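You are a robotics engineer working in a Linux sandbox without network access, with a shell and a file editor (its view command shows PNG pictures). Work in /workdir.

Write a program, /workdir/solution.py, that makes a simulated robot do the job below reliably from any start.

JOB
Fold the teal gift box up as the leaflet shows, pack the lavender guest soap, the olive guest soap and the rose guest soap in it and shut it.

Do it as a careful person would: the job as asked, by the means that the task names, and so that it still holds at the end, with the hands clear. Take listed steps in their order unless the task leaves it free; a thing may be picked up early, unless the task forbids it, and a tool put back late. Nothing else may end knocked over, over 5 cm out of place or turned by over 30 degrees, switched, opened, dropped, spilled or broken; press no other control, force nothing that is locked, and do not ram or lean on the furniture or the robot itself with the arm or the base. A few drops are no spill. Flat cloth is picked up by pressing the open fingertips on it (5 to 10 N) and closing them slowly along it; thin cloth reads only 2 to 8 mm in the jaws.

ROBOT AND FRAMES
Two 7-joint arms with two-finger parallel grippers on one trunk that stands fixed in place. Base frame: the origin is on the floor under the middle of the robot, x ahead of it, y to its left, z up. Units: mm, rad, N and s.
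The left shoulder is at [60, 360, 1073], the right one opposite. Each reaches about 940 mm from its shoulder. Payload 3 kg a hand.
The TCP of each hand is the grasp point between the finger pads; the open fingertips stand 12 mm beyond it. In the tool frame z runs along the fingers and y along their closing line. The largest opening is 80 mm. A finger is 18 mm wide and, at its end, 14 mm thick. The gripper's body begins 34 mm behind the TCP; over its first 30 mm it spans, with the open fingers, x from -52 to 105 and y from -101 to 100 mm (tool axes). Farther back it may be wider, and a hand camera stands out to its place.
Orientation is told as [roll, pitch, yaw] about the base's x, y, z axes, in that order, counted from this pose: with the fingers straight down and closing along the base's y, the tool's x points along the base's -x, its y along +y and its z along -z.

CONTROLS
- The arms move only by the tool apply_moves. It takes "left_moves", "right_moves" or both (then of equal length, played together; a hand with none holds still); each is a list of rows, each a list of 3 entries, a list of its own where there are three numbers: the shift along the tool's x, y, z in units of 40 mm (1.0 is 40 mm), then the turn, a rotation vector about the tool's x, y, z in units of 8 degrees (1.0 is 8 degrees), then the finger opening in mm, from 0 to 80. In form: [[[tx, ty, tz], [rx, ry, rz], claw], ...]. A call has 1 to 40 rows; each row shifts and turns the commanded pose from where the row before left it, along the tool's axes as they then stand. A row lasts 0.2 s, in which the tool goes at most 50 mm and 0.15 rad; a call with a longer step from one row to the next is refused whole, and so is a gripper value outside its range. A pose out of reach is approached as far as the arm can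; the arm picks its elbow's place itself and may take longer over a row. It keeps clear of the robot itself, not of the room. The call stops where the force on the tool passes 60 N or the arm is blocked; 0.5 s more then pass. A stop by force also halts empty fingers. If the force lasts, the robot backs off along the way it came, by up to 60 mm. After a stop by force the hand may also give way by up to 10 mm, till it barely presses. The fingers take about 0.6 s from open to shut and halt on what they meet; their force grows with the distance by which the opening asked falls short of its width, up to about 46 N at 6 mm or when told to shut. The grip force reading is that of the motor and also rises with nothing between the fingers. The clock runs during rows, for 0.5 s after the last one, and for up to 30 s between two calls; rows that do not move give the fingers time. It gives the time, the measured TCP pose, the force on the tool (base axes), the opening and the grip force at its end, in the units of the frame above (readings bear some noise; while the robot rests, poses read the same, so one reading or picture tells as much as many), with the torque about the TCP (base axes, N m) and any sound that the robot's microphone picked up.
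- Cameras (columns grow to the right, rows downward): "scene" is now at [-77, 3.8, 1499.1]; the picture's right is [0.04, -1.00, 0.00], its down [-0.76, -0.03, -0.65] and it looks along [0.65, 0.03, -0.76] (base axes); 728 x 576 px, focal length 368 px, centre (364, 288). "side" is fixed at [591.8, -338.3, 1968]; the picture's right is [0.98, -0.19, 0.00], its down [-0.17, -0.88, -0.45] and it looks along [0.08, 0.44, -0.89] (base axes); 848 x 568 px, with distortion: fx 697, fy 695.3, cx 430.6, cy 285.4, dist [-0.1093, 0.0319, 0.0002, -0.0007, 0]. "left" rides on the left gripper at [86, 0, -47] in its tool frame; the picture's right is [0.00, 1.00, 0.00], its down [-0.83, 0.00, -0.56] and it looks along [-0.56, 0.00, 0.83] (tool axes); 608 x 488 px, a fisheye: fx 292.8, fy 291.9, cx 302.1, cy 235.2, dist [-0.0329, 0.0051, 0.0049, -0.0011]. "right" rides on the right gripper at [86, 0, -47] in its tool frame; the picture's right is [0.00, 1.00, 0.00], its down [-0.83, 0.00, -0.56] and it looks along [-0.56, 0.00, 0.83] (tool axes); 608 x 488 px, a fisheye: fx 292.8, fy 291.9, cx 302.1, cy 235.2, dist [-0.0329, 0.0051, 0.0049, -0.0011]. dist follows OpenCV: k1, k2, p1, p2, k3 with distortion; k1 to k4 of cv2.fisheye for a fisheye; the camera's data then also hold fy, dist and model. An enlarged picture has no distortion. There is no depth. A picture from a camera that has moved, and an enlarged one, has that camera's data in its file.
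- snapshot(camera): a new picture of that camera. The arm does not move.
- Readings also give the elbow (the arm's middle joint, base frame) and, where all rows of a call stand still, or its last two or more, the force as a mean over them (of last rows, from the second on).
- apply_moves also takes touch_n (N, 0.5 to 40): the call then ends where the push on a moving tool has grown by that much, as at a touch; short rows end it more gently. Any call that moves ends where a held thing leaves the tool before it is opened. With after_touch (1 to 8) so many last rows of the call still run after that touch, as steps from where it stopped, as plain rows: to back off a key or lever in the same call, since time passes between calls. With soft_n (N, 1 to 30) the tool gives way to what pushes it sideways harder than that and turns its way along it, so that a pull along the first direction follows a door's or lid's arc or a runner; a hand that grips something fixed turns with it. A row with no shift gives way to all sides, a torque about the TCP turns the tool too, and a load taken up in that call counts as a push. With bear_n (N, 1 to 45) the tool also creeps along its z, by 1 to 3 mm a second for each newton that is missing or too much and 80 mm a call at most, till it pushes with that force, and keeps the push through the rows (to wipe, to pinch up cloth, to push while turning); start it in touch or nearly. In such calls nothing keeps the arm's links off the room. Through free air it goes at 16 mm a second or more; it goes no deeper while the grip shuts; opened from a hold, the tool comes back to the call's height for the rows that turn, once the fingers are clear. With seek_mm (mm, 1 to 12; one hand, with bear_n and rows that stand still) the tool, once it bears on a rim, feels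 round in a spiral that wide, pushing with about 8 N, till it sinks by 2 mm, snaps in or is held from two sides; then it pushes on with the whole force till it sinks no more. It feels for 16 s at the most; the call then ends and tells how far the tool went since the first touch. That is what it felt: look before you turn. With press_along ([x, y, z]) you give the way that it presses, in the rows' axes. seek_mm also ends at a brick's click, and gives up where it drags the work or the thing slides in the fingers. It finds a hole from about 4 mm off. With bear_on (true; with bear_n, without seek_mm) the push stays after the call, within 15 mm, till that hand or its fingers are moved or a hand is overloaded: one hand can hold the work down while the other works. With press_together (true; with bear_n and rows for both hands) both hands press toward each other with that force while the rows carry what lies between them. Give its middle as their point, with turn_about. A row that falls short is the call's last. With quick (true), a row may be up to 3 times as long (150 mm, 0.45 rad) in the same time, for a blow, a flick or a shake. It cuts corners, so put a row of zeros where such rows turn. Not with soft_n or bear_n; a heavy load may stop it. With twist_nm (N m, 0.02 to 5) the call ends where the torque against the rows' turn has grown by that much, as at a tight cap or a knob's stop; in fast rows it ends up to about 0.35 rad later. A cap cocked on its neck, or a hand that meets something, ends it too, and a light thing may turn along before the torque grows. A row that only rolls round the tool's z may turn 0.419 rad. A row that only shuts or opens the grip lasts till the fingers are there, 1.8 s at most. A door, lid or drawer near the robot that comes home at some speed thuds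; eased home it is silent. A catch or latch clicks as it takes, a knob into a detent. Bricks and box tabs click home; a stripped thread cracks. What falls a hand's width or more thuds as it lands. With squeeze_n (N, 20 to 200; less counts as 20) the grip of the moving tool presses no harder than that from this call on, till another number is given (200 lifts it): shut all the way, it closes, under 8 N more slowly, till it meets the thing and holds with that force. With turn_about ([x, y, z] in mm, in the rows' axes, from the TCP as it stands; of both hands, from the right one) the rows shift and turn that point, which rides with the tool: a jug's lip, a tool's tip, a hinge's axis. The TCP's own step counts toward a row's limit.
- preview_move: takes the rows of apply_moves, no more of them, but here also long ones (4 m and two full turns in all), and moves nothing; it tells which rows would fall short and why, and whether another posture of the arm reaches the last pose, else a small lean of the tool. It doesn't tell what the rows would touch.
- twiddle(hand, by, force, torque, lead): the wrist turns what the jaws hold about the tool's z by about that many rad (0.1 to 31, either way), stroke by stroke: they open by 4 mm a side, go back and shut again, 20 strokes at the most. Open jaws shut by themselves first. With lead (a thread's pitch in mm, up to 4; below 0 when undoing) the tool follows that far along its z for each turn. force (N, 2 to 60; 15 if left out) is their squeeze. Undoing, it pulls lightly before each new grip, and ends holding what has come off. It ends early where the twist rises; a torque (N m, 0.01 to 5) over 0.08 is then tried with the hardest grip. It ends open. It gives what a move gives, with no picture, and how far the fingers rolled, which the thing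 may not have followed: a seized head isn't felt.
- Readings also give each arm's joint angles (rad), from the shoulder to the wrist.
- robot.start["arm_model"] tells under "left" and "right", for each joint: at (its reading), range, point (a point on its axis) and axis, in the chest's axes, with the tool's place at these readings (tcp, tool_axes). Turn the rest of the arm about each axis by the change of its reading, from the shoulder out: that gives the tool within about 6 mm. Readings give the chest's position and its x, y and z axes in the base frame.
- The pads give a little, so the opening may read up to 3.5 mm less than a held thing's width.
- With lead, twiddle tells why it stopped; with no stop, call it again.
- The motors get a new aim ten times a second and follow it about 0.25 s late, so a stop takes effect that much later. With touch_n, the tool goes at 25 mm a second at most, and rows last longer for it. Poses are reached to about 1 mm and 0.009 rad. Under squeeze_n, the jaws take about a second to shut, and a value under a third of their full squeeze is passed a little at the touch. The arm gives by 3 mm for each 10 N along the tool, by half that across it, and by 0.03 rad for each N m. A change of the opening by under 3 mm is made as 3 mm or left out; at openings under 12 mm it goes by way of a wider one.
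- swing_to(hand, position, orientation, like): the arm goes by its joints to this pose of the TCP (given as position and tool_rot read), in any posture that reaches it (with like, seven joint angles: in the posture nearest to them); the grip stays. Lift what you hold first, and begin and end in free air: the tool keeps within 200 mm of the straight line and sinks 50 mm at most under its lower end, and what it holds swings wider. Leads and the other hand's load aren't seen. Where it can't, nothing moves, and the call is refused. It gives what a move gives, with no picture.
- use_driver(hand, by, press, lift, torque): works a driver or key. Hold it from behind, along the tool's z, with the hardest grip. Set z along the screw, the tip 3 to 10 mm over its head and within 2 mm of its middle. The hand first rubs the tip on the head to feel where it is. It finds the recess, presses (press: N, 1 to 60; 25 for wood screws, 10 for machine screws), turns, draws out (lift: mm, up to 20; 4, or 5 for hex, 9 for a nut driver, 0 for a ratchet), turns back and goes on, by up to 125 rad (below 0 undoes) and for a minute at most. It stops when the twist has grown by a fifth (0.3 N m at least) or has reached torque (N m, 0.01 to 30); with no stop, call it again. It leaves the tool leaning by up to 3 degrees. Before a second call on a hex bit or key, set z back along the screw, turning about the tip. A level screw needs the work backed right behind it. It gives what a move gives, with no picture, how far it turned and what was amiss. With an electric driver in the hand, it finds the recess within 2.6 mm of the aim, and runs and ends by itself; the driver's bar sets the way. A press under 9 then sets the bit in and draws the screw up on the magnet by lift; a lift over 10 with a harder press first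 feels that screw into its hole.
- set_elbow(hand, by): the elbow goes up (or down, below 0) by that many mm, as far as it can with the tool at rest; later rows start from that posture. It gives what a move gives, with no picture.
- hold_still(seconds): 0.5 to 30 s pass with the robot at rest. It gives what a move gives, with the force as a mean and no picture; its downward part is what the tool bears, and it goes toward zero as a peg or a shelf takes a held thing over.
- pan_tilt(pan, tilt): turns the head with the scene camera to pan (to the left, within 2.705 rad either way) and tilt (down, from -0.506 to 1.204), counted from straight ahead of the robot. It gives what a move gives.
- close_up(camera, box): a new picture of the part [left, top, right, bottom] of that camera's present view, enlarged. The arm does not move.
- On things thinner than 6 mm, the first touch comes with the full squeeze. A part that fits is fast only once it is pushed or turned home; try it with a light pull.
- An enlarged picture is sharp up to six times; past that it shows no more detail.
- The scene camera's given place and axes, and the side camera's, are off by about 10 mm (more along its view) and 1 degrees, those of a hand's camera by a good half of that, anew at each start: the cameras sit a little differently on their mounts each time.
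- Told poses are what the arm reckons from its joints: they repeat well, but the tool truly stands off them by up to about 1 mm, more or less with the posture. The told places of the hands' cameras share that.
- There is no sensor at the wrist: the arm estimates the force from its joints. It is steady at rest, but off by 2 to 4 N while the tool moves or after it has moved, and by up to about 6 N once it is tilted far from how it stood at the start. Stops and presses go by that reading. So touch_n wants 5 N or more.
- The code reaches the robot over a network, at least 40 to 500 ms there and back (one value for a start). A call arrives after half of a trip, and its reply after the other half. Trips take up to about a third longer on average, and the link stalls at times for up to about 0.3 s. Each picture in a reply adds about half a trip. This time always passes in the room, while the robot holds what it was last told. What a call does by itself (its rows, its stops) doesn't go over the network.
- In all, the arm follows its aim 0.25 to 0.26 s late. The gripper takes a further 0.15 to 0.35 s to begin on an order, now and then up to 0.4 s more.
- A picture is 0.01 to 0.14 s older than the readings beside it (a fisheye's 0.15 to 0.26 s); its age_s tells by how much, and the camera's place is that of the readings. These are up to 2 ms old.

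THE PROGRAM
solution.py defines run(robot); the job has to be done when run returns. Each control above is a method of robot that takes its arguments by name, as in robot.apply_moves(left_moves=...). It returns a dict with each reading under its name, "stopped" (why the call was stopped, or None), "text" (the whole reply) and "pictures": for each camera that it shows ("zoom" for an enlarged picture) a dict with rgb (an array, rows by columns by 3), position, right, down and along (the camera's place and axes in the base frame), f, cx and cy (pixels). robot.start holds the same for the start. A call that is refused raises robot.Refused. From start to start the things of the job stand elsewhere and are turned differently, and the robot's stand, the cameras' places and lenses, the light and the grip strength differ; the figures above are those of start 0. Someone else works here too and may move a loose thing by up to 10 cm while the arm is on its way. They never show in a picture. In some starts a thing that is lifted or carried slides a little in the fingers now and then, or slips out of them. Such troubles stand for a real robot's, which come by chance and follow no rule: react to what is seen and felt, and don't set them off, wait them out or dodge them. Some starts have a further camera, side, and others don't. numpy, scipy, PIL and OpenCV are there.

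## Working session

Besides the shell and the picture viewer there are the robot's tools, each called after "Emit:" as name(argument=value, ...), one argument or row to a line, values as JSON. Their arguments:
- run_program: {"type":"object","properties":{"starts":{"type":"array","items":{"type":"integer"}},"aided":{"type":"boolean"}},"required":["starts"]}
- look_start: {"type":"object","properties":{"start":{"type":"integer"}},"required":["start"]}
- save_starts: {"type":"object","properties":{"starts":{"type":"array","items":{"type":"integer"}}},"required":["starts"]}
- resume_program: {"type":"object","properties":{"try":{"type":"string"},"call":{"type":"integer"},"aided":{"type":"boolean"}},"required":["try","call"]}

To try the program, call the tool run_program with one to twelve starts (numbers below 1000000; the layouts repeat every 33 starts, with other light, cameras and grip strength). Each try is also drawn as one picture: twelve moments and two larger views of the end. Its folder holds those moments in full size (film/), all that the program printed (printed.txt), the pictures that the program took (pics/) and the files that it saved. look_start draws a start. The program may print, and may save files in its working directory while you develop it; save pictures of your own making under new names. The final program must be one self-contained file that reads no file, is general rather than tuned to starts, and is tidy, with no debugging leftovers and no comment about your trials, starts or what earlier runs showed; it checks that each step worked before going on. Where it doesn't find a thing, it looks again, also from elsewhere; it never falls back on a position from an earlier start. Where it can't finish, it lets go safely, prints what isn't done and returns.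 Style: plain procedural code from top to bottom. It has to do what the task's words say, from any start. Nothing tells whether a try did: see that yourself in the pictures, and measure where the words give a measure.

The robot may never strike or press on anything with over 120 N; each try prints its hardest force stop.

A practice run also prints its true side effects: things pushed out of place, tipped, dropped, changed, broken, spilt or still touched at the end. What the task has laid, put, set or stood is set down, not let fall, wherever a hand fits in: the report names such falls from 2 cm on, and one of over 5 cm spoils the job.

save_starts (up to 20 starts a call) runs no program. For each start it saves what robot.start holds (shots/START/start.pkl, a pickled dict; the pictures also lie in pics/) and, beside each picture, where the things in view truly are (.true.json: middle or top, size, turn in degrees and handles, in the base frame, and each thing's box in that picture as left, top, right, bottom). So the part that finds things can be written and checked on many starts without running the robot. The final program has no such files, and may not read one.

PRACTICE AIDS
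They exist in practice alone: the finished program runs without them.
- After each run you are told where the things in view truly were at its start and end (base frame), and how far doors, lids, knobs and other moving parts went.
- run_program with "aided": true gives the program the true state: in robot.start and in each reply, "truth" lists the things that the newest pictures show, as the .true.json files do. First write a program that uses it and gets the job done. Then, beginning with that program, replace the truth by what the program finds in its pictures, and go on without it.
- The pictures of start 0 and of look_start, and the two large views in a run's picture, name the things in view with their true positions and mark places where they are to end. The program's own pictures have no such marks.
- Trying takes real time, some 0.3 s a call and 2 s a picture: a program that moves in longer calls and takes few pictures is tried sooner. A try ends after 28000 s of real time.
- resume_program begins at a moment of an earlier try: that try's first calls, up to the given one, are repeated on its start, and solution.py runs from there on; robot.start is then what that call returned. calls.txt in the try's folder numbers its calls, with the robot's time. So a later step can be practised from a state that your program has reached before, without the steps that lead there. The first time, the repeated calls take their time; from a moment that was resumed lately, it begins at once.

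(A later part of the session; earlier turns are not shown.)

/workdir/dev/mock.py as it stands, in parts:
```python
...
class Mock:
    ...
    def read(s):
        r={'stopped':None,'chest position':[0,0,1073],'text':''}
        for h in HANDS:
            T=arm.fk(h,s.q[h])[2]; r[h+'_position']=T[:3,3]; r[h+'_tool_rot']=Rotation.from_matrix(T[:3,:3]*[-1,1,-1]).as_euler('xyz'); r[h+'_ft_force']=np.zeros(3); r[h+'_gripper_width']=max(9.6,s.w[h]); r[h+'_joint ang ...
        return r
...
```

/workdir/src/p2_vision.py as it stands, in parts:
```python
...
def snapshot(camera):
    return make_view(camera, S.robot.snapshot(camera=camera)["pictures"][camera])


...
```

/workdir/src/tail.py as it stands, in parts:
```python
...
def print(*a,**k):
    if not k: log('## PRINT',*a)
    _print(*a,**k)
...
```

```bash
cd /workdir && cat src/p3_table.py src/p8_run.py
```

```text
# ---------------------------------------------------------------- room on the table

CELL = 5
MAP_CORNER = np.array([100, -800])
MAP_SIZE = (220, 360)
BOARD_BORDER = 50  # the soaps' board, which looks much like the table, reaches this far beyond them
FRICTION_RADIUS = 150
REACH_PER_DEGREE = 3.2  # what the fingertips gain in reach when the wrist leans back
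# Points on the blank's edge to push at, with the heading into the card.
PUSH_POINTS = [(144.4, -35, 180), (144.4, 35, 180), (142.5, -80, 180), (142.5, 78, 180), (132, 183, 180),
               (0, -162.2, 90), (53, -165, 90), (0, 262.7, 270), (58, 262.7, 270)]

# What each stage needs: the box's yaw against the arms' line of approach, and points of the box's plan
# that have to be free, to lie on the table, and to be within reach of each wrist.
BLANK = [(91, -165), (140, -112), (144, -40), (144, 35), (140, 110), (132, 200), (75, 263), (0, 263), (0, -165),
         (50, -80), (50, 0), (50, 90), (50, 180)]
ON_THE_WAY = {"room": BLANK, "support": [(60, 46), (35, -5), (35, 100)]}
FOR_WALLS = {"yaw": -90, "room": BLANK + [(180, -90), (180, 0), (180, 90), (70, -200)],
             "support": [(50, -38), (96, 0), (96, 220)],
             "left": [(-50, 98), (-165, 90), (-150, -63)], "right": [(65, 0), (150, 90), (150, -63), (60, -185)]}
TRAY = [(98, -63), (98, -20), (98, 25), (98, 70), (98, 115), (129, 155), (132, 200), (75, 263), (25, 263),
        (0, 150), (0, 30), (0, -63), (50, -63)]
FOR_WINGS = {"yaw": 90, "tipped": 1, "room": TRAY + [(170, 182), (60, 300)], "support": [(96, -30), (85, 215)],
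             "left": [(0, 70), (150, 182), (40, 143)], "right": [(-108, 195), (-150, 182), (-60, 290)]}
FOR_LID = {"yaw": 0, "tipped": 0, "room": TRAY + [(40, -110), (0, 300)], "support": [(70, -62), (70, 200)],
           "left": [(45, 0), (-45, 0), (0, 330)], "right": [(45, 0), (-45, 0), (0, -200)]}


def distance_from(mask, pitch=CELL):
    return cv2.distanceTransform((~mask).astype(np.uint8), cv2.DIST_L2, 5) * pitch


def broad_parts(mask, width):
    return cv2.morphologyEx(mask.astype(np.uint8), cv2.MORPH_OPEN, np.ones((width, width)))


def map_table():
    """Maps how far each place lies inside the table's edge, and how far from the other things on it."""
    cells = MAP_CORNER + CELL * np.indices(MAP_SIZE).T
    pixels = project(S.scene, np.insert(cells.astype(float), 2, S.box["z"], -1))
    from_box = distance_from(sample(silhouette(S.scene, box_faces()), pixels, 0) > 0.5)
    colour = np.log(cv2.blur(sample(S.scene.rgb, pixels, 0), (3, 3)) + 1)
    colour -= np.median(colour[(from_box > 15) & (from_box < 60)], 0)
    shade = colour.mean(-1)
    bare = (length(colour - shade[..., None]) < 0.12) & (shade > -0.35) | (from_box < 15)
    labels = cv2.connectedComponents(broad_parts(bare, 13), connectivity=4)[1]
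    top = ((labels == np.median(labels[from_box == 0])) & (from_box > 50)).astype(np.uint8)
    top = cv2.fillConvexPoly(top, cv2.convexHull(cv2.findNonZero(top)), 1) > 0
    S.inside = distance_from(~top) - distance_from(top)
    S.room = distance_from(broad_parts((S.inside > 20) & ~bare, 6) > 0)


def mapped(table_map, points):
    cells = np.clip((points - MAP_CORNER) / CELL + 0.5, 0, np.array(MAP_SIZE) - 1).astype(int)
    return table_map[cells[..., 1], cells[..., 0]]


def box_place():
    return np.array([S.box["x"], S.box["y"], S.box["yaw"]])


def laid(places, points):
    """Where points of the box's plan lie on the table, for each of its places (x, y, yaw)."""
    x, y, yaw = np.moveaxis(places, -1, 0)[..., None]
    a, b = np.asarray(points).T
    return np.stack([x + a * cos(yaw) - b * sin(yaw), y + a * sin(yaw) + b * cos(yaw)], -1)


def mirrored(points):
    return points + [(-x, y) for x, y in points]


def reach_margin(hand, points):
    distance = length(points - SHOULDER[hand])
    return np.minimum(np.minimum(790 - distance, distance - 312), points[..., 0] - 290)


def table_margin(places, needs):
    """By how many mm each place gives the room and the support that a stage of the work needs."""
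    room = mapped(S.room, laid(places, mirrored(needs["room"]))).min(-1) - BOARD_BORDER
    return np.minimum(room, mapped(S.inside, laid(places, mirrored(needs["support"]))).min(-1) - 10)


def merit(places, needs):
    """How well each place suits a stage of the work: about its least margin in mm."""
    margins = [table_margin(places, needs), np.full(places.shape[:-1], 50)]
    margins += [reach_margin(hand, laid(places, needs[hand])).min(-1) for hand in HANDS]
    between_arms = np.mean([heading_of(places[..., :2] - SHOULDER[hand]) for hand in HANDS], 0)
    askew = wrap(places[..., 2] - between_arms - needs["yaw"])
    return -8 * np.logaddexp.reduce(-np.array(margins) / 8) - (askew / 8) ** 2


def best_place(needs, slid=True):
    """The best place for a stage of the work, with a straight way free if the box is to be slid there."""
    places = np.mgrid[380:860:10, -250:500:10, -20:51:5].reshape(3, -1).T + [0, 0, needs["yaw"]]
    merits = merit(places, needs)
    way = places - box_place()
    way[:, 2] = wrap(way[:, 2])
    for part in (0.2, 0.4, 0.6, 0.8) if slid else ():
        room = mapped(S.room, laid(box_place() + part * way, mirrored(TRAY))).min(-1)
        merits += np.minimum(0, room - BOARD_BORDER - 10)
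    return places[np.argmax(merits - length(way) / 100)].astype(float)


def push_result(contact, heading, distance):
    """How a push on a point of the flat blank shifts and turns it, in the box's frame."""
    arm = np.append(contact, 0) - BALANCE
    spin = np.cross(arm, toward(heading)) / FRICTION_RADIUS ** 2
    travel_of_middle = distance / length(toward(heading) + np.cross(spin, arm))
    turn = np.degrees(spin * travel_of_middle)
    result = frame(travel_of_middle * toward(heading + turn[2] / 2)) @ turned_about(BALANCE, turn)
    return np.append(result[:2, 3], turn[2])


def plan_push(goal):
    """The first of the few pushes that bring the flat blank nearest to a place, or None if none would help."""
    pushes = [(contact, inward, inward + slant, distance, lean)
              for x, y, normal in PUSH_POINTS for contact, inward in (((x, y), normal), ((-x, y), 180 - normal))
              for slant, distance, lean in product((-20, 0, 20), (12, 25, 45, 75, 110), (0, 16))]
    contacts, inwards, _, _, leans = map(np.array, zip(*pushes))
    fingers = contacts - 25 * toward(inwards)[:, :2]
    wrists = fingers + REACH_PER_DEGREE * leans[:, None] * toward(inwards)[:, :2]
    halves, results = (np.array([push_result(contact, heading, part * distance)
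                                 for contact, _, heading, distance, _ in pushes]) for part in (0.5, 1))

    def after(places, changes):
        return np.dstack([laid(places, changes[:, :2]), places[:, 2:] + changes[:, 2]])

    def remaining(places):
        off = places - goal
        return np.hypot(length(off[..., :2]), 2.6 * wrap(off[..., 2]))

    def risk(margin):
        return np.maximum(0, 30 - margin) ** 2 / 20

    places, spent, firsts = box_place()[None], np.zeros(1), None
    best = (remaining(places[0]) + min(150, risk(merit(places[0], FOR_WALLS))), None)
    for _ in range(7):
        ends = after(places, results)
        margin = np.minimum(table_margin(ends, ON_THE_WAY), table_margin(after(places, halves), ON_THE_WAY))
        margin = np.minimum(margin, mapped(S.room, laid(places, fingers)) - BOARD_BORDER)
        starts = laid(places, wrists)
        strokes = np.array([starts, starts + ends[..., :2] - places[:, None, :2]])
        reaches = np.array([reach_margin(hand, strokes).min(0) for hand in HANDS])
        too_far = reaches.max(0) < (10 if firsts is None else 25)
        if firsts is None:
            too_far |= [contact in S.failed_pushes for contact, *_ in pushes]
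            pushes = [(HANDS[k], *push) for k, push in zip(reaches[:, 0].argmax(0), pushes)]
        costs = (spent[:, None] + 5 + leans + risk(margin) + 1000 * too_far).ravel()
        ends = ends.reshape(-1, 3)
        order = np.argsort(costs + remaining(ends))[:3000]
        order = order[np.sort(np.unique(np.round(ends[order] / [14, 14, 5]), axis=0, return_index=True)[1])][:100]
        firsts = order if firsts is None else firsts[order // len(pushes)]
        places, spent = ends[order], costs[order]
        best = min(best, (spent[0] + remaining(places)[0], pushes[firsts[0]]), key=lambda plan: plan[0])
    return best[1]




# ---------------------------------------------------------------- the job

def let_go():
    """Opens the hands where they are and draws them back."""
    for hand in sorted(HANDS, key=lambda hand: length(S.read[hand + "_ft_force"])):
        S.aim[hand] = tool(hand)
        width = S.read[hand + "_gripper_width"]
        if width > S.opening[hand] + 30:
            move(hand, shifted(hand, -where(hand)[2] * UP), step=4, touch_n=8)
        if width > S.opening[hand] + 2:
            grip(hand, min(80, width + 20))
        if where(hand)[2] < 170:
            move(hand, (tool(hand) @ frame((0, 0, -45)), S.opening[hand]), step=10)
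            grip(hand, 80)
            rise(hand, 120)


def attempt(step, *arguments):
    """Does a step, and where that fails lets go, looks at the box again and starts the step anew."""
    for tries_left in (3, 2, 1, 0):
        try:
            if tries_left < 3 and step is not survey:
                look()
            return step(*arguments)
        except (Stuck, S.robot.Refused) as trouble:
            print(f"{step.__name__}: {trouble}")
            let_go()
            if tries_left == 0:
                raise


def run(robot):
    S.robot, S.read, S.arm_model = robot, robot.start, robot.start["arm_model"]
    S.clicks, S.unchecked, S.edge_error, S.failed_pushes, S.soaps, S.settled = 0, {}, {}, [], {}, set()
    S.opening, S.height_error = dict.fromkeys(HANDS, 80), dict.fromkeys(HANDS, 0)
    S.aim = {hand: tool(hand) for hand in HANDS}
    S.box = dict.fromkeys([*PANELS, "x", "y", "yaw", "tipped"], 0.0)
    S.box["z"] = min(tool(hand)[2, 3] for hand in HANDS) - 240
    steps = [("finding the flat box", survey), ("finding the soaps", map_soaps),
             ("bringing the box within reach", place_blank)]
    steps += [(f"folding the {hand} side", fold_side, hand) for hand in HANDS]
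    steps += [(f"folding the {hand} ears", fold_ears, hand) for hand in HANDS]
    steps += [("rolling the front wall", roll_front), ("turning the box", bring_tray, FOR_LID),
              ("folding the back wall", fold_back_wall), ("laying the lid on the table", bring_tray, FOR_WINGS)]
    steps += [("folding a wing", fold_wing, hand) for hand in HANDS]
    steps += [("folding the flap", fold_flap), ("standing the box on its floor", bring_tray, FOR_LID)]
    steps += [(f"packing the {name} soap", pack_soap, name) for name in SOAPS]
    steps += [("checking that all soaps are in", check_soaps), ("shutting the lid", shut_lid)]
    for number, (_, *step) in enumerate(steps):
        try:
            attempt(*step)
        except (Stuck, robot.Refused):
            print("Not done:", ", ".join(words for words, *_ in steps[number:]))
            return
    print("The box is folded, packed and shut.")
```

```bash
cd /workdir && cat > solution.py <<'F'
def run(robot):
    print(robot.start["text"])
    for t in robot.snapshot(camera="scene").get("truth") or []:
        if "box" in t["name"] and ("wall" in t["name"] or t["name"].endswith("box")): print({k:v for k,v in t.items() if k in("name","centre","now","yaw")})
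F
```

```text
(no output)
```

Emit:
resume_program(
  try="099_start1042",
  call=246,
  aided=true,
)

```text
start 1042: the program ran to its end; ended at 504 s after 1 calls; force stops 0; side effects: gift box is still touched; gift box lid is still touched; picture: runs/100_start1042/film.png
truly, at the start (base frame, mm): teal gift box middle [578.0, 254.0, 747.0], turned 20.0 degrees; lavender guest soap middle [659.0, -68.0, 766.0], turned -35.0 degrees; teal gift box inside top [578.0, 256.0, 748.0], turned 20.0 degrees; olive guest soap middle [703.0, -11.0, 766.0], turned -38.0 degrees; rose guest soap middle [747.0, 46.0, 766.0], turned -41.0 degrees; hand towel middle [744.0, -344.0, 1178.0], its own corners [[627.0, -376.0, 1050.0], [861.0, -327.0, 1052.0], [854.0, -305.0, 1060.0], [628.0, -364.0, 1061.0]], 6% lying open; teal gift box back wall middle [550.0, 335.0, 747.0], turned to -0.0 degrees (shut 90.0, open 0.0); soap drying board middle [703.0, -11.0, 750.0], turned -38.0 degrees; teal gift box left back ear middle [436.0, 294.0, 747.0], turned to 0.0 degrees (shut 90.0, open 0.0); teal gift box left side middle [465.0, 214.0, 747.0], turned to 0.0 degrees (shut 90.0, open 0.0); teal gift box lid middle [523.0, 411.0, 747.0], turned to -0.0 degrees (shut 90.0, open 0.0); teal gift box front wall middle [607.0, 173.0, 747.0], turned to -0.0 degrees (shut 90.0, open 0.0); teal gift box left lid wing middle [418.0, 377.0, 747.0], turned to 0.0 degrees (shut 90.0, open 0.0); teal gift box left front ear middle [494.0, 131.0, 747.0], turned to -0.0 degrees (shut 90.0, open 0.0); teal gift box wall top middle [616.0, 148.0, 747.0], turned to -0.0 degrees (shut 90.0, open 0.0); teal gift box right back ear middle [663.0, 375.0, 747.0], turned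 to 0.0 degrees (shut 90.0, open 0.0)
truly, at the end (base frame, mm): teal gift box middle [509.0, 264.0, 747.0], turned -77.0 degrees; lavender guest soap middle [659.0, -68.0, 766.0], turned -35.0 degrees; teal gift box inside top [511.0, 264.0, 748.0], turned -77.0 degrees; olive guest soap middle [703.0, -11.0, 766.0], turned -38.0 degrees; rose guest soap middle [747.0, 46.0, 766.0], turned -41.0 degrees; teal gift box back wall middle [593.0, 282.0, 747.0], turned to -0.0 degrees (shut 90.0, open 0.0); teal gift box lid middle [672.0, 300.0, 747.0], turned to 0.0 degrees (shut 90.0, open 0.0); teal gift box inner wall middle [373.0, 233.0, 747.0], turned to -0.0 degrees (shut 90.0, open 0.0); teal gift box left back ear middle [551.0, 352.0, 777.0], turned to 87.1 degrees (shut 90.0, open 0.0); teal gift box wall top middle [399.0, 239.0, 747.0], turned to -0.0 degrees (shut 90.0, open 0.0); teal gift box right back ear middle [584.0, 201.0, 777.0], turned to 87.9 degrees (shut 90.0, open 0.0); teal gift box front wall middle [426.0, 245.0, 747.0], turned to 0.0 degrees (shut 90.0, open 0.0); teal gift box right front ear middle [457.0, 172.0, 777.0], turned to 64.6 degrees (shut 90.0, open 0.0); teal gift box left lid wing middle [651.0, 407.0, 747.0], turned to 0.0 degrees (shut 90.0, open 0.0); teal gift box left side middle [487.0, 364.0, 770.0], turned to 74.1 degrees (shut 90.0, open 0.0); teal gift box right lid wing middle [698.0, 193.0, 747.0], turned to 0.0 degrees (shut 90.0, open 0.0)
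truly, parts that move: teal gift box back wall turns from 90 (shut) to 0 (open) degrees: -0 at the start, -0 to -0 on the way, -0 at the end; teal gift box left back ear turns from 90 (shut) to 0 (open) degrees: 0 at the start, -1.6 to 149.1 on the way, 87.1 at the end; teal gift box left side turns from 90 (shut) to 0 (open) degrees: 0 at the start, 0 to 135.1 on the way, 74.1 at the end; teal gift box lid turns from 90 (shut) to 0 (open) degrees: -0 at the start, -0 to -0 on the way, 0 at the end; teal gift box front wall turns from 90 (shut) to 0 (open) degrees: -0 at the start, -0 to -0 on the way, 0 at the end; teal gift box left lid wing turns from 90 (shut) to 0 (open) degrees: 0 at the start, 0 to 0 on the way, 0 at the end; teal gift box left front ear turns from 90 (shut) to 0 (open) degrees: -0 at the start, -1.7 to 128 on the way, 64.5 at the end; teal gift box wall top turns from 90 (shut) to 0 (open) degrees: -0 at the start, -0 to -0 on the way, -0 at the end
clock: 504.3
left_position: [601.7, 294.3, 761.4]
left_tool_rot: [0.002, -0.174, -1.353]
left_ft_force: [-0.2, 0.0, 25.1]
left_still pressing with: 25
left_moment: [0.13, 0.62, 0.18]
left_gripper_width: 80.0
left_grasp_force: 0.0
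left_joint angles: [-0.902, 0.934, 0.894, 2.14, -1.066, 0.583, -0.627]
left_elbow: [287.0, 544.1, 1219.9]
right_position: [339.4, 171.4, 762.2]
right_tool_rot: [0.056, -0.002, 1.788]
right_ft_force: [0.9, 1.7, 2.8]
right_moment: [-0.04, 0.08, 0.12]
right_gripper_width: 0.0
right_grasp_force: 51.6
right_joint angles: [0.536, 0.784, 0.538, 1.93, -0.585, 0.63, -0.347]
right_elbow: [273.1, -184.1, 1247.0]
right joints allow a turn about the tool's z of: [3.316, -3.491]
chest position: [-0.4, -0.2, 1072.9]
chest axes: [[1.0, 0.0, 0.0005], [0.0, 1.0, 0.0003], [-0.0005, -0.0003, 1.0]]
head pan, tilt: [0.094, 0.819]
stopped in row 5 (right hand): the force on the tool changed by as much as was asked; the commanded pose now lies on the row's line, as far along as the tool got
{'name': 'teal gift box', 'centre': [509.0, 264.0, 747.0], 'yaw': -77.0}
{'name': 'teal gift box back wall', 'centre': [593.0, 282.0, 747.0], 'now': -0.0}
{'name': 'teal gift box inner wall', 'centre': [373.0, 233.0, 747.0], 'now': -0.0}
{'name': 'teal gift box wall top', 'centre': [399.0, 239.0, 747.0], 'now': -0.0}
{'name': 'teal gift box front wall', 'centre': [426.0, 245.0, 747.0], 'now': 0.0}
```

```bash
cd /workdir && cp final_099.py solution.py && grep -n "touch_n=[5-9]\b\|touch_down(\|come_down(\|height_error" src/p*.py; python - <<'F'
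import glob,re,numpy as np
first=[];later=[]
for f in sorted(glob.glob('runs/0[6-9]*/log.txt')):
    seen=set()
    L=open(f).read().split('\n')
    if not L[0].startswith(('1 ','##')) : continue
    for l in L:
        m=re.match(r'(\d+) t\d+ (\S*come_down) ([LR]) \[\s*(\S+)\s+(\S+)\s+(\S+?)\s*\] F \[(.*?)\].*touch',l)
        if m:
            z=float(m[6]); (later if m[3] in seen else first).append((z,f.split('/')[1],m[1],m[2],m[3],m[7])); seen.add(m[3])
for n,a in(('first',first),('later',later)):
    z=np.array([x[0] for x in a]); print(n,len(z),np.percentile(z,[0,1,5,25,50,75,95,99,100]).round(1))
    for x in sorted(a)[-10:]: print('  ',x)
    for x in sorted(a)[:6]: print('  ',x)
F
```

```text
src/p1_base.py:147:    matrix = frame(S.read[hand + "_position"] - S.height_error[hand] * UP)
src/p1_base.py:227:def touch_down(hand, depth, step=1.5):
src/p1_base.py:228:    if move(hand, shifted(hand, -depth * UP), step=step, touch_n=6) or not S.read["stopped"]:
src/p4_look.py:136:    touch_down("left", 120, step=4)
src/p4_look.py:138:    touch_down("left", 30, step=1)
src/p5_walls.py:18:def come_down(hand, point, axes, gap, corner=TIP, least_sag=0):
src/p5_walls.py:21:    on_table = not move(hand, shifted(hand, -13 * UP), step=1, touch_n=5)
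src/p5_walls.py:27:        S.height_error[hand] += where(hand, corner)[2] - TOUCH_GAP
src/p5_walls.py:40:    on_table = come_down(hand, edge - 14 * toward(inward), axes, gap, corner)
src/p5_walls.py:88:    touch_down(hand, 20)
src/p5_walls.py:107:        come_down(hand, crease + (width + 6) * out, axes, gap, corner, least_sag)
src/p6_lid.py:15:    go("left", on_front_wall(heading, 40), step=8, touch_n=8)
src/p7_soaps.py:201:        if not move(grasp.hand, short_of(grasp, 0), step=5, touch_n=8):
src/p7_soaps.py:269:            move(grasp.hand, short_of(grasp, 0, 0), step=5, touch_n=8)
src/p8_run.py:11:            move(hand, shifted(hand, -where(hand)[2] * UP), step=4, touch_n=8)
src/p8_run.py:37:    S.opening, S.height_error = dict.fromkeys(HANDS, 80), dict.fromkeys(HANDS, 0)
first 150 [-0.8 -0.7  0.3  0.5  0.7  1.4  2.4  3.   3.6]
   (2.2, '077_start673', '118', 'fold_side/fold_panel/lift_edge/come_down', 'R', ' 0 -1  2')
   (2.2, '080_start29', '200', 'fold_side/fold_panel/lift_edge/come_down', 'R', ' 0 -2  2')
   (2.5, '077_start683', '134', 'fold_side/fold_panel/lift_edge/come_down', 'R', '0 1 0')
   (2.7, '072_start344', '40', 'place_blank/push_blank/come_down', 'R', '1 2 1')
   (2.7, '090_start730', '140', 'fold_side/fold_panel/lift_edge/come_down', 'R', ' 0  0 -1')
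   (2.8, '073_start344', '51', 'place_blank/push_blank/come_down', 'R', '-1  2  0')
   (2.8, '080_start25', '41', 'place_blank/push_blank/come_down', 'L', '2 1 0')
   (2.9, '090_start751', '40', 'place_blank/push_blank/come_down', 'L', '-2 -1  2')
   (3.1, '077_start681', '42', 'place_blank/push_blank/come_down', 'L', '1 0 2')
   (3.6, '076_start701', '41', 'ce_blank/push_blank/push_blank/come_down', 'L', '1 1 4')
   (-0.8, '062_start81', '38', 'place_blank/push_blank/come_down', 'R', '2 0 0')
   (-0.7, '061_start71', '37', 'place_blank/push_blank/come_down', 'R', '3 0 1')
   (-0.7, '077_start674', '40', 'place_blank/push_blank/come_down', 'R', '0 0 4')
   (0.1, '061_start106', '40', 'place_blank/push_blank/come_down', 'L', '-1  0  1')
   (0.2, '077_start682', '37', 'place_blank/push_blank/come_down', 'R', '0 3 2')
   (0.2, '080_start29', '40', 'place_blank/push_blank/come_down', 'L', ' 1 -2  0')
later 705 [-0.8  0.1  0.4  0.6  0.9  1.3  1.6  1.8  3.3]
   (1.7, '080_start29', '175', 'fold_side/fold_panel/lift_edge/come_down', 'L', ' 1  2 -1')
   (1.8, '060_start74', '441', 'fold_wing/fold_panel/lift_edge/come_down', 'R', '0 1 1')
   (1.8, '074_start667', '393', 'fold_wing/fold_panel/lift_edge/come_down', 'R', ' 0 -2  1')
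   (1.9, '061_start108', '155', 'fold_side/fold_panel/lift_edge/come_down', 'L', ' 0 -1  1')
   (1.9, '090_start755', '175', 'fold_side/fold_panel/lift_edge/come_down', 'L', '-1 -2  2')
   (2.8, '080_start25', '96', 'place_blank/push_blank/come_down', 'R', ' 1 -1  2')
   (3.0, '077_start676', '97', 'place_blank/push_blank/come_down', 'L', '1 0 1')
   (3.1, '090_start751', '62', 'place_blank/push_blank/come_down', 'L', '-2 -1  0')
   (3.3, '062_start79', '159', 'fold_side/fold_panel/lift_edge/come_down', 'L', '2 0 0')
   (3.3, '090_start755', '62', 'place_blank/push_blank/come_down', 'L', '-2  1  4')
   (-0.8, '062_start79', '165', 'fold_side/fold_panel/lift_edge/come_down', 'L', '-1 -1  4')
   (-0.2, '061_start106', '95', 'place_blank/push_blank/come_down', 'L', '-1 -1  0')
   (-0.1, '061_start108', '86', 'place_blank/push_blank/come_down', 'L', ' 0 -3  2')
   (-0.1, '061_start77', '125', 'place_blank/push_blank/come_down', 'L', '-1 -2  2')
   (-0.1, '080_start29', '117', 'place_blank/push_blank/come_down', 'L', '1 0 0')
   (0.0, '074_start671', '103', 'place_blank/push_blank/come_down', 'L', '-1  0  0')
```

```bash
cd /workdir && cat src/p6_lid.py src/p7_soaps.py
```

```text
# ---------------------------------------------------------------- back wall, wings and flap

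SHUT = {"back wall": 90, "lid": 90, "flap": 90}
SHUT_SIZE = (197.4, 127.7, 52.4)
TUCKED_IN = 25  # with the flap behind the front wall, the lid stands out of the box's outline by less than this


def on_front_wall(heading, opening, height=30):
    return spot((0, FRONT, height), attitude(heading), opening, within=tray_frame())


def take_tray(heading):
    """Takes the box by its front wall."""
    travel("left", on_front_wall(heading, 40, 70))
    go("left", on_front_wall(heading, 40), step=8, touch_n=8)
    if not 6 < grip("left", 0) < 14:
        raise Stuck("the fingers did not get the front wall")


def carry_tray(heading, goal):
    """Slides, turns and tips the box that the left hand holds."""
    changes = {key: value - S.box[key] for key, value in goal.items()}
    most_in_a_row = {"x": 15, "y": 15, "yaw": 4, "back wall": 4, "tipped": 0.04}
    rows = int(max(abs(change) / most_in_a_row[key] for key, change in changes.items())) + 1
    states, path = [], []
    for left_to_go in np.linspace(1, 0, rows + 1)[1:]:
        S.box.update({key: goal[key] - left_to_go * change for key, change in changes.items()})
        states.append(dict(S.box))
        path.append(on_front_wall(heading, 0))
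    if not move("left", *path) or S.read["left_gripper_width"] < 6:
        S.box.update(states[np.argmin([length(pose[:3, 3] - tool("left")[:3, 3]) for pose, _ in path])])
        S.unchecked["tipped"] = 1
        raise Stuck("the box was not carried all the way")


def leave_tray(heading):
    """Lets go of the box and presses the inner wall down, which carrying the box by it draws up a little."""
    grip("left", 40)
    go("left", on_front_wall(heading, 40, 75), step=12)
    if not S.box["tipped"]:
        press_on("left", (0, FRONT + 2, RIM), attitude(heading), 0, 30)
        wait(4)
    look()


def bring_tray(needs):
    """Brings the box to a place that suits the next stage of the work."""
    x, y, yaw = best_place(needs)
    turn = wrap(yaw - S.box["yaw"])
    heading = min((0, 180), key=lambda h: abs(wrap(wrist_turn("left", on_front_wall(h, 0)[0]) + turn / 2)))
    take_tray(heading)
    if needs["tipped"]:
        S.box["back wall"] = BACK_BEND
    carry_tray(heading, {"x": x, "y": y, "yaw": S.box["yaw"] + turn, "tipped": needs["tipped"]})
    leave_tray(heading)


def fold_back_wall():
    """Tips the tray up against the back wall, which the table holds, and sets it back on its floor."""
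    take_tray(180)
    S.unchecked["back wall"] = BACK_BEND
    carry_tray(180, {"tipped": 1, "back wall": 92})
    wait(3)
    carry_tray(180, {"tipped": 0, "back wall": BACK_BEND})
    leave_tray(180)
    if S.box["back wall"] < BACK_BEND - 12:
        raise Stuck("the back wall did not stay folded")


def fold_wing(hand):
    side = side_of(hand)
    name = "left wing" if side < 0 else "right wing"
    hold_down(other(hand), 63, 196, 12, 20)
    fold_panel(hand, name, (side * 92, 189, 0), 90 - 90 * side, 40, (90, 90), 7, 160, 5)


def fold_flap():
    """Leaves the flap short of square, so that it will press against the front wall and hold the lid shut."""
    hold_down("left", 12, 148, 8, 36, 30)
    heading = 90 - 90 * side_of("right")
    fold_panel("right", "flap", (side_of("right") * 60, 222.7, 0), 90, 40, (heading, heading), 8, 120, 1)


def tuck_flap():
    """The left hand pushes the lid over while the right one first holds the box and then bends the flap in."""
    def along(angle):
        return np.array([0, cos(angle), sin(angle)])

    def behind_lid(angle, shift=(0, 0, 0)):
        opening, lean = np.interp(angle, [70, 110], [0, 80]), np.interp(angle, [163, 178], [38, 25])
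        point = BACK_CREASE + np.interp(angle, [40, 75], [155, 128]) * along(angle)
        if angle > 90:
            point = LID_CREASE + 80 * along(angle)
        return spot(point + CARD / 2 * along(angle - 90) + shift, attitude(180, (0, lean)), opening,
                    (0, -opening / 2 - FINGER_THICKNESS, TIP[2]))

    def on_flap(lid, flap, gap=CARD / 2):
        point = LID_CREASE + 113 * along(lid) + 21 * along(lid + flap) + gap * along(lid + flap - 90)
        return spot(point, axes, 50, corner)

    axes, corner = attitude(270, (0, -33)), (-FINGER_HALF_WIDTH, 0, TIP[2])
    travel("right", spot((0, FRONT, clear_height()), axes, 50), elbow_out=False)
    press_on("right", (0, FRONT - 0.5, RIM), axes, 50, 15, corner)
    first = min(S.box["back wall"] - 9, 80)
    travel("left", behind_lid(first, (0, 15, 0)))
    go("left", *[behind_lid(angle) for angle in np.linspace(first, 90, 20)], touch_n=15)
    go("left", *[behind_lid(angle) for angle in range(94, 130, 5)], touch_n=15)
    move("right", shifted("right", 10 * UP))
    S.aim["right"] = tool("right")
    go("right", shifted("right", (0, -45, 11)), step=12)
    go("left", *[behind_lid(angle) for angle in range(134, 151, 4)], touch_n=15)
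    go("right", on_flap(150, 60, 45), on_flap(150, 60, 6), step=8)
    angles = [*np.linspace((150, 60), (152, 112), 12), *np.linspace((153, 112), (163, 112), 8)]
    play({"left": [behind_lid(lid) for lid, _ in angles], "right": [on_flap(*both) for both in angles]})
    go("right", shifted("right", (0, -60, 30)), step=20)
    park("right")
    move("left", *[behind_lid(angle) for angle in range(166, 179, 3)], touch_n=15)
    wait(6)
    go("left", shifted("left", (0, 15, 25)), shifted("left", (0, 130, 35)), step=8)


def lid_excess():
    """Finds the box as if it were shut, and gives how far its card stands out of that outline."""
    rise("left", 200)
    wait(3)
    park(*HANDS)
    block = {**S.box, "z": S.box["z"] + RIM / 2, "size": SHUT_SIZE}
    view = close_up(np.vstack(block_faces(block)), 60)
    size = scale(view, middle_of(block))
    slit = np.ones((2 * int(5 / size) + 1,) * 2)  # covers the lettering and the dark gap round the lid
    field = cv2.morphologyEx(box_field(view), cv2.MORPH_CLOSE, slit)
    if fit(view, field, partial(block_faces, block), place_unknowns(block), 30) < 0.4:
        return np.inf
    inside = silhouette(view, block_faces(block)) > 0
    parts = cv2.connectedComponents(broad_parts(field > 0, 5) | inside)[1]
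    excess = distance_from(inside, size)[parts == parts[inside].max()].max()
    if excess < TUCKED_IN:
        S.box.update(SHUT, x=block["x"], y=block["y"], yaw=block["yaw"])
    return excess


def shut_lid():
    S.unchecked.update(SHUT)
    if S.box["back wall"] + S.box["lid"] < 160:
        tuck_flap()
    excess = lid_excess()
    for force in (15, 18, 21):
        if excess > TUCKED_IN:
            break
        travel("left", spot((0, -35, RIM + 45), attitude(90), 60))
        move("left", spot((0, -35, RIM + 1), attitude(90), 60), step=4, touch_n=force)
        wait(4)
        excess = lid_excess()
        if excess < 3:
            return
    raise Stuck("the lid did not stay shut")


# ---------------------------------------------------------------- the soaps

# Tints are the logarithms of red and of blue over green.
SOAPS = {"lavender": (0.15, 0.31), "olive": (-0.28, -0.25), "rose": (0.31, 0.13)}
LOOKALIKES = {"lavender": ["rose"], "olive": [], "rose": ["lavender"]}
SURROUNDINGS = [(0.17, -0.25), (0.18, -0.5), (0, 0), (-0.67, 0), (-0.35, 0)]  # wood, grey things and the box
OVEREXPOSED = 248
SOAP_SIZES = [(60, 36, 21), (60, 21, 36)]
BOARD_THICKNESS = 10
BETWEEN_EARS = 30  # farther from the box's middle, opening fingers would wedge against a back ear


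def in_box(point):
    return (abs(carried(np.linalg.inv(ground_frame()), point)[:2]) < (90, 52)).all()


def tint_of(rgb):
    return np.log((rgb[..., ::2] + 4) / (rgb[..., 1:2] + 4))


def colour_cast(view):
    """The tint in which a view shows grey. The whole room, as the scene camera shows it, is taken to be grey.

    The table tells how another camera differs from that one. Half of what it tells is put down to its gloss.
    """
    bare = MAP_CORNER + CELL * np.argwhere((S.inside > 30) & (S.room > 60))[::5, ::-1]
    bare = np.insert(bare.astype(float), 2, S.box["z"], -1)
    table = np.vstack([sample(each.rgb, project(each, bare)[None], 0) for each in (view, S.scene)])
    clear = ((table.min(-1) > 30) & (table.max(-1) < OVEREXPOSED) & (tealness(table) < 0)).all(0)
    differs = np.median(np.subtract(*tint_of(table[:, clear])), 0) if clear.any() else 0
    return np.median(tint_of(S.scene.rgb), (0, 1)) + differs / 2


def own_colour(view, tint, name, usual):
    """A soap's tint in this very view if it lies where it was last seen, else the usual one."""
    if name in S.soaps:
        top = tint[silhouette(view, block_faces(S.soaps[name])[:1]) > 0]
        if len(top) and length(np.median(top, 0) - usual) < 0.2:
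            return np.median(top, 0)
    return usual


def likeness(tint, colour, other_soaps):
    """Above zero where a tint is nearer to this colour than to those of the surroundings and these soaps."""
    others = SURROUNDINGS + [SOAPS[name] for name in other_soaps]
    return (np.min([length(tint - rival) for rival in others], 0) - length(tint - colour)).astype(np.float32)


def soaps_near(point, radius):
    return {name for name, soap in S.soaps.items() if length((middle_of(soap) - point)[:2]) < radius}


def soap_patches(view, name, shade):
    """The patches in a shade that may be this soap: the middle, the part in that shade, all of it and its field."""
    tint = tint_of(view.rgb) - colour_cast(view)
    glaring = (view.rgb[..., 0] > OVEREXPOSED) & (view.rgb[..., 2] > view.rgb[..., 1] - 6)
    tint[glaring, 0] = SOAPS["rose"][0]  # these places are redder than the camera can show
    like = likeness(tint, own_colour(view, tint, name, SOAPS[shade]), SOAPS.keys() - {shade}) > 0
    count, labels, stats, centres = cv2.connectedComponentsWithStats(broad_parts(like & (view.rgb.max(-1) > 40), 5))
    for label in sorted({*range(1, count)} - {*labels[[0, -1]].flat, *labels[:, [0, -1]].flat}):
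        middle = seen_at(view, centres[label], S.box["z"] + 20)
        pixel = scale(view, middle)
        if pixel > 1.5 or not 700 < stats[label, cv2.CC_STAT_AREA] * pixel ** 2 < 6000:
            continue
        if mapped(S.inside, middle[:2]) < -20 or soaps_near(middle, 27) & {*LOOKALIKES[name]}:
            continue
        # A soap's shaded sides can have another soap's colour, so only its neighbours' colours bound it.
        core = labels == label
        field = likeness(tint, np.median(tint[core], 0), soaps_near(middle, 65) - {name, shade})
        parts = cv2.connectedComponents(broad_parts((field > 0) | core, 5))[1]
        whole = parts == parts[core].max()
        if glaring[whole].mean() < 0.9:
            yield centres[label], core, whole, field


def fit_soap(view, centre, core, whole, field):
    """The soap that is most like a patch, after a score that is above zero where it is like enough."""
    best = (0, None)
    packed = in_box(seen_at(view, centre, S.box["z"] + 20))
    ground = S.box["z"] + (CARD if packed else BOARD_THICKNESS)
    blue = np.median(tint_of(view.rgb[core])[:, 1])
    for size, yaw in product(SOAP_SIZES, range(0, 180, 45)):
        soap = dict(zip("xyz", seen_at(view, centre, ground + size[2] / 2)), yaw=yaw, size=size, blue=blue)
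        height = [] if view.camera == "scene" else [(soap, "z", 3)]
        score = fit(view, field, partial(block_faces, soap), place_unknowns(soap) + height, 16)
        score += overlap(view, block_faces(soap), whole) - 0.05 * SOAP_SIZES.index(size)
        top = silhouette(view, block_faces(soap)[:1]) > 0
        if core[top].sum() > top.sum() / 2:
            best = best_of([best, (score - (1.0 if packed else 1.25), soap)])
    return best


def spot_soap(view, name):
    """The soap as a view shows it, or None. In glaring light it can have its lookalike's shade, but not its place."""
    for shade in [name] + LOOKALIKES[name]:
        _, soap = best_of([(0, None)] + [fit_soap(view, *patch) for patch in soap_patches(view, name, shade)])
        if soap:
            return soap
    return None


def soap_views(name):
    """Close views of the table, from where the soap was last seen outward, and then views from the hands."""
    park(*HANDS)
    tiles = np.mgrid[450:1000:250, -750:800:250].reshape(2, -1).T
    tiles = tiles[mapped(S.inside, tiles) > -100]
    last = middle_of(S.soaps[name])[:2] if name in S.soaps else box_place()[:2]
    for tile in [last] + sorted(tiles, key=lambda tile: length(tile - last)):
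        yield close_up(np.array([[*tile, S.box["z"]]]), 210)
    for beside_box in ((0, 0, 0), (150, -60, 0), (0, -150, 0)):
        yield view_from_above("right", carried(ground_frame(), beside_box), turn=90, height=200)
    yield from (view for view in views_of_the_table() if view.camera != "scene")


def find_soap(name):
    for view in soap_views(name):
        soap = spot_soap(view, name)
        if soap:
            S.soaps[name] = soap
            return middle_of(soap)
    raise Stuck(f"the {name} soap is not to be seen")


def map_soaps():
    """Adds the soaps to the map of the table, in which they may not stand out. The bluer lookalike is lavender."""
    taken = np.zeros(S.room.shape, np.uint8)
    for name in SOAPS:
        find_soap(name)
        outline = (block_faces(S.soaps[name])[0][:, :2] - MAP_CORNER) / CELL
        cv2.fillConvexPoly(taken, np.round(outline).astype(np.int32), 1)
    S.room = np.minimum(S.room, distance_from(taken > 0) + 2 * CELL)
    if S.soaps["rose"]["blue"] > S.soaps["lavender"]["blue"]:
        S.soaps.update(rose=S.soaps["lavender"], lavender=S.soaps["rose"])
    park(*HANDS)


def arm_stretch(hand, pose):
    """The distance from the shoulder to the wrist."""
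    out = carried(pose, (0, 0, -207)) - [*SHOULDER[hand], S.read["chest position"][2]]
    return np.hypot(out @ pose[:3, 2], length(out @ pose[:3, :2]) - 88)


def crowding(pose, opening, points):
    """How far these points reach into the hand or into a margin round it."""
    x, y, z = carried(np.linalg.inv(pose), points).T
    behind_tips = TIP[2] - z
    thickness = np.interp(behind_tips, [0, 34], [FINGER_THICKNESS, 25.5])
    fingers = [FINGER_HALF_WIDTH - abs(x), opening / 2 + thickness - abs(y), behind_tips]
    palm = [35 - abs(x), 102 - abs(y), behind_tips - 46]
    camera = [81 - abs(x - 29), 45 - abs(y), behind_tips - 46]
    return max(0, 4 + np.min([fingers, palm, camera], 1).max())


def choose_grasp(name, hands):
    """The grasp on a soap that keeps clearest of other things and is as upright as the arm's reach allows."""
    soap, grasps = S.soaps[name], []
    faces = box_faces() + [block_faces(S.soaps[other_name])[0] for other_name in S.soaps if other_name != name]
    edges = np.vstack([np.linspace(face, np.roll(face, 1, 0), 20).reshape(-1, 3) for face in faces])
    edges = edges[np.argsort(length(edges - middle_of(soap)))[:1500]]
    places = {depth: free_place(name, depth / 2) for depth in soap["size"][:2]}
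    for turn, lean, sideways, gap in product((-90, 90, 0, 180), range(-8, 41, 4), range(-12, 13, 4), (20, 9)):
        width, depth = soap["size"][:2] if turn % 180 else soap["size"][1::-1]
        height = max(8 - soap["size"][2] / 2, soap["size"][2] / 2 - 16) + abs(lean) / 12
        aside = places[depth] - np.clip(places[depth], -BETWEEN_EARS, BETWEEN_EARS)
        aside = np.clip(aside, 6 - depth / 2, depth / 2 - 6)
        pose, opening = spot((aside, 0, height), attitude(0, (-lean, sideways)), width + gap,
                             within=frame(middle_of(soap), (soap["yaw"] + turn) * UP))
        cost = abs(lean) + 2 * abs(sideways) + 12 * crowding(pose, opening, edges) - 2.5 * width - gap
        for hand in hands:
            stretch, twist = arm_stretch(hand, pose), abs(wrist_turn(hand, pose))
            strain = 5 * max(0, stretch - 698) + 5 * max(0, twist - 150) + twist / 60 + stretch / 50
            grasps.append(SimpleNamespace(cost=cost + strain, hand=hand, pose=pose, opening=opening, lean=lean,
                                          size=(depth, width, soap["size"][2])))
    return min(grasps, key=lambda grasp: grasp.cost)


def short_of(grasp, distance, opening=None):
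    return grasp.pose @ frame((0, 0, -distance)), grasp.opening if opening is None else opening


def holds(grasp):
    width = S.read[grasp.hand + "_gripper_width"]
    return width > 17 and abs(width - grasp.size[1]) < 17


def take_soap(name):
    """Looks at the soap from close by and takes it."""
    for _ in range(4):
        grasp = choose_grasp(name, HANDS)
        park(other(grasp.hand))
        travel(grasp.hand, short_of(grasp, 90, 80), elbow_out=False)
        soap = spot_soap(snapshot(grasp.hand), name)
        if soap is None:
            break
        earlier, S.soaps[name] = grasp, soap
        grasp = choose_grasp(name, [grasp.hand])
        if length(grasp.pose[:3, 3] - earlier.pose[:3, 3]) > 25:
            continue
        travel(grasp.hand, short_of(grasp, 70), 70)
        go(grasp.hand, short_of(grasp, 45))
        if not move(grasp.hand, short_of(grasp, 0), step=5, touch_n=8):
            move(grasp.hand, shifted(grasp.hand, 2 * UP))
            if length(tool(grasp.hand)[:3, 3] - grasp.pose[:3, 3]) > 8:
                raise Stuck(f"the fingers did not get down beside the {name} soap")
        grip(grasp.hand, 0)
        if not holds(grasp):
            raise Stuck(f"the fingers did not get the {name} soap")
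        grasp.middle = carried(np.linalg.inv(tool(grasp.hand)), middle_of(soap)) * [1, 0, 1]
        return grasp
    raise Stuck(f"the {name} soap is not where it was seen")


def free_place(name, half_width):
    """The x in the box at which a soap keeps clear of the other soaps, and of the sides where the wings go."""
    places = np.arange(half_width - 80, 81 - half_width)
    gaps = [np.full(len(places), 6)]
    for other_name, soap in S.soaps.items():
        if other_name != name and in_box(middle_of(soap)):
            x = carried(np.linalg.inv(ground_frame()), block_faces(soap)[0])[:, 0]
            gaps.append(np.maximum(x.min() - places, places - x.max()) - half_width)
    return places[np.argmax(np.min(gaps, 0) - np.maximum(abs(places) - 42, 0) / 5 + places / 100)]


def lay_soap(name, grasp):
    """Carries the held soap low over the front wall and sets it down in the box."""
    def over(heading, height):
        return spot((x, 7, height), attitude(heading), 0, grasp.middle)

    # A soap that was taken at a slant comes down on one edge and settles away from the camera.
    hand, lean, (half_width, _, half_height) = grasp.hand, grasp.lean, np.array(grasp.size) / 2
    x = free_place(name, half_width) - half_width * (1 - cos(lean)) * np.sign(lean) - half_height * sin(lean)
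    hang = half_height * cos(lean) + half_width * abs(sin(lean))
    low = RIM + hang + 10
    go(hand, (tool(hand) @ frame((0, 0, -30)), 0), step=10)
    behind_box = where(hand)[1] > 30
    travel(hand, over(heading_of(tool(hand)[:3, 0]) - S.box["yaw"], low), None if behind_box else low)
    travel(hand, over(180, low), RIM)
    if not holds(grasp):
        raise Stuck(f"the {name} soap slipped out of the fingers")
    move(hand, over(180, CARD + hang - 1), step=4, touch_n=10)
    if not holds(grasp) or where(hand, grasp.middle)[2] > hang + 30:
        raise Stuck(f"the {name} soap was not set down in the box")
    if box_has_moved():
        raise Stuck("the box is no longer where it was seen")
    S.soaps[name].update(zip("xyz", carried(tool(hand), grasp.middle)), yaw=S.box["yaw"] + 90)
    width = S.read[hand + "_gripper_width"]
    grip(hand, min(80, width + 6))
    move(hand, shifted(hand, 20 * UP), step=5)
    if grip(hand, width - 14) > width - 8:
        raise Stuck("the box came up with the fingers")
    rise(hand, 85)


def pack_soap(name):
    """Lays a soap in the box. One that has fallen in is taken up once more to be set in its place."""
    for other_name in sorted(SOAPS.keys() - {name}):
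        find_soap(other_name)
    if in_box(find_soap(name)):
        if name in S.settled:
            return
        S.settled.add(name)
    grasp = take_soap(name)
    try:
        lay_soap(name, grasp)
    except Stuck:
        grip(grasp.hand, S.opening[grasp.hand])
        if holds(grasp):
            travel(grasp.hand, short_of(grasp, 90, 0))
            move(grasp.hand, short_of(grasp, 0, 0), step=5, touch_n=8)
        raise
    S.settled.add(name)
    look()
    if not in_box(find_soap(name)):
        raise Stuck(f"the {name} soap is not in the box")


def check_soaps():
    for name in SOAPS:
        pack_soap(name)
```

```bash
cd /workdir && cat src/p4_look.py; cat dev/sub.py
```

```text
# ---------------------------------------------------------------- finding the box

def mount_unknowns(camera):
    return [(S.mount[camera], k, 10 if k < 3 else 1) for k in range(6)]


def box_field(view):
    """A view's tealness, with allowance for a warm colour cast on the box."""
    colours = view.rgb[(silhouette(view, box_faces()) > 0) & (tealness(view.rgb, 1.3) > 5)]
    if len(colours) < 2000:
        return tealness(view.rgb)
    red, green, blue = np.median(colours, 0)
    return tealness(view.rgb, min(TEAL_RATIO, 0.75 * (green + blue) / 2 / (red + 1)))


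def fit_box(view, unknowns, reach):
    return fit(view, box_field(view), box_faces, unknowns, reach)


def box_close_up():
    return close_up(np.vstack(box_faces()), 60)


def view_from_above(hand, point, aside=0, turn=0, height=185):
    """A view of a point on the table from the hand's camera."""
    out = point[:2] - SHOULDER[hand]
    heading = heading_of(out) + 180
    out = out + (85 * toward(heading + turn) + aside * toward(heading + 90))[:2]
    place = SHOULDER[hand] + out * np.clip(length(out), 330, 740) / length(out)
    above = spot((*place, S.box["z"] + height), attitude(heading + turn), 80, within=np.eye(4))
    travel(hand, above, elbow_out=False)
    return snapshot(hand)


def views_of_the_table():
    """One view after another, for as long as something is not found."""
    S.scene = snapshot("scene")
    yield S.scene
    for hand, x, y in (("right", 560, -200), ("left", 650, 50), ("left", 600, 350)):
        yield view_from_above(hand, np.array([x, y]), height=230)
        park(hand)


def read_creases(view, panels):
    """Finds how far these panels are folded, up to the angles given, and gives the share of the outline seen."""
    teal = box_field(view) > 0
    for name, most in 3 * list(panels.items()):
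        scores = {}
        for S.box[name] in np.linspace(0, most, 19):
            scores[S.box[name]] = overlap(view, box_faces(), teal) + S.box[name] / 20000
        S.box[name] = max(scores, key=scores.get)
    return fit_box(view, place_unknowns(S.box) + [(S.box, name, 1) for name in panels], 8)


def expect(angles):
    """Notes how far panels are about to be folded, for the next look to check."""
    S.box.update(angles)
    S.unchecked.update(angles)


def half_folded():
    return {name: angle / 2 for name, angle in S.unchecked.items() if name in PANELS}


def match_box():
    """Tries the box as expected, a little out of place and half folded. Gives the best share seen and that box."""
    park(*HANDS)
    before, view, trials = dict(S.box), box_close_up(), []
    panels = {name: angle for name, angle in S.unchecked.items() if name in PANELS}
    stances = (0, 1) if "tipped" in S.unchecked else [S.box["tipped"]]
    for shape, tipped, reach in product(({}, half_folded()), stances, (5, 30)):
        S.box.update({**before, **shape}, tipped=tipped)
        fit_box(view, place_unknowns(S.box), reach)
        trials.append((read_creases(view, panels) - 0.03 * bool(shape), dict(S.box)))
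    S.box.update(before)
    return best_of(trials)


def look():
    """Finds where the box is now, and how far the panels that were last worked on are folded."""
    if 0 < S.box["back wall"] < BACK_BEND + 3 and not S.box["tipped"]:
        S.unchecked.setdefault("back wall", BACK_BEND)  # it sags under the open lid's weight
    before, sprung = dict(S.box), {**S.box, **half_folded()}
    trials = [(0.65, None), match_box()]
    if best_of(trials)[0] < 0.78:
        loose = {name: before[name] for name in PANELS if before[name] not in (0, 90)}
        if before["tipped"]:
            loose.pop("back wall", None)
        if before["back wall"]:
            loose["tipped"] = 1
        S.unchecked = {**loose, **S.unchecked}
        trials.append(match_box())
        for view in views_of_the_table():
            for shape in (before, sprung):
                S.box.update(shape)
                trials += [match_box()] if search_box(view, True) else []
            if best_of(trials)[1]:
                break
    found = best_of(trials)[1]
    S.box.update(found or before)
    if not found:
        raise Stuck("the box is not to be seen as it should be")
    S.unchecked = {}


def box_has_moved():
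    """Whether the box has left its known place, as far as that shows with an arm over it."""
    view = box_close_up()
    field = box_field(view)
    astray = (field > 0) & (silhouette(view, box_faces()) == 0)
    return astray.sum() > 0.05 * (field > 0).sum() and match_outline(view, field, box_faces, 4)[1] < 0.3


def align_scene_camera():
    """Corrects the scene camera's place so that it shows the box where the left hand's camera did."""
    park(*HANDS)
    view = box_close_up()
    fit_box(view, mount_unknowns("scene")[3:], 45)
    return fit_box(view, mount_unknowns("scene"), 10) > 0.6


def survey():
    """Finds the flat blank, feels the table's height, and uses the blank to correct the cameras' places."""
    S.mount = {camera: np.zeros(6) for camera in ("scene", *HANDS)}
    for hand in HANDS:
        out = tool(hand)[:2, 3] - SHOULDER[hand]
        go(hand, (frame((*(out * (340 / length(out) - 1)), 0)) @ tool(hand), 80))
    park(*HANDS)
    if not any(search_box(view, view.camera != "scene") for view in views_of_the_table()):
        raise Stuck("the flat box is nowhere to be seen")
    park(*HANDS)
    first_view = box_close_up()
    fit_box(first_view, place_unknowns(S.box) + [(S.box, "z", 50)], 15)
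    middle = carried(ground_frame(), BALANCE)
    travel("left", spot(middle + 70 * UP, attitude(180), 0, within=np.eye(4)))
    touch_down("left", 120, step=4)
    rise("left", where("left")[2] + 8)
    touch_down("left", 30, step=1)
    S.box["z"] += where("left")[2] - CARD - TOUCH_GAP

    views = [view_from_above("left", middle, aside, turn) for aside, turn in ((100, 50), (-100, 50), (0, -110))]
    fit_box(views[2], place_unknowns(S.box), 45)
    for width in np.geomspace(25, 3, 8):
        matches = [match_outline(view, box_field(view), box_faces, width) for view in views]
        adjust(place_unknowns(S.box) + mount_unknowns("left"), [misses for misses, _ in matches], width / 3)
    if (min(share for _, share in matches) < 0.5 or not align_scene_camera()
            or match_outline(first_view, box_field(first_view), box_faces, 8)[1] < 0.6):
        raise Stuck("the views of the flat box do not agree")
    map_table()


def sub(p,a,b):
    import glob
    p=glob.glob(f'/workdir/src/p{p}_*.py')[0] if isinstance(p,int) else p
    s=open(p).read(); assert s.count(a)==1,(p,a,s.count(a)); open(p,'w').write(s.replace(a,b))
def func(p,name,new):
    import glob,re
    p=glob.glob(f'/workdir/src/p{p}_*.py')[0]; s=open(p).read()
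    m=re.search(rf'^def {name}\(.*?(?=^\S|\Z)',s[:],re.S|re.M) 
    a=s.index(f'\ndef {name}(')+1; m=re.search(r'\n\n\n(?=\S)|\n*\Z',s[a:]); b=a+m.start()
    open(p,'w').write(s[:a]+new.strip('\n')+s[b:])
```

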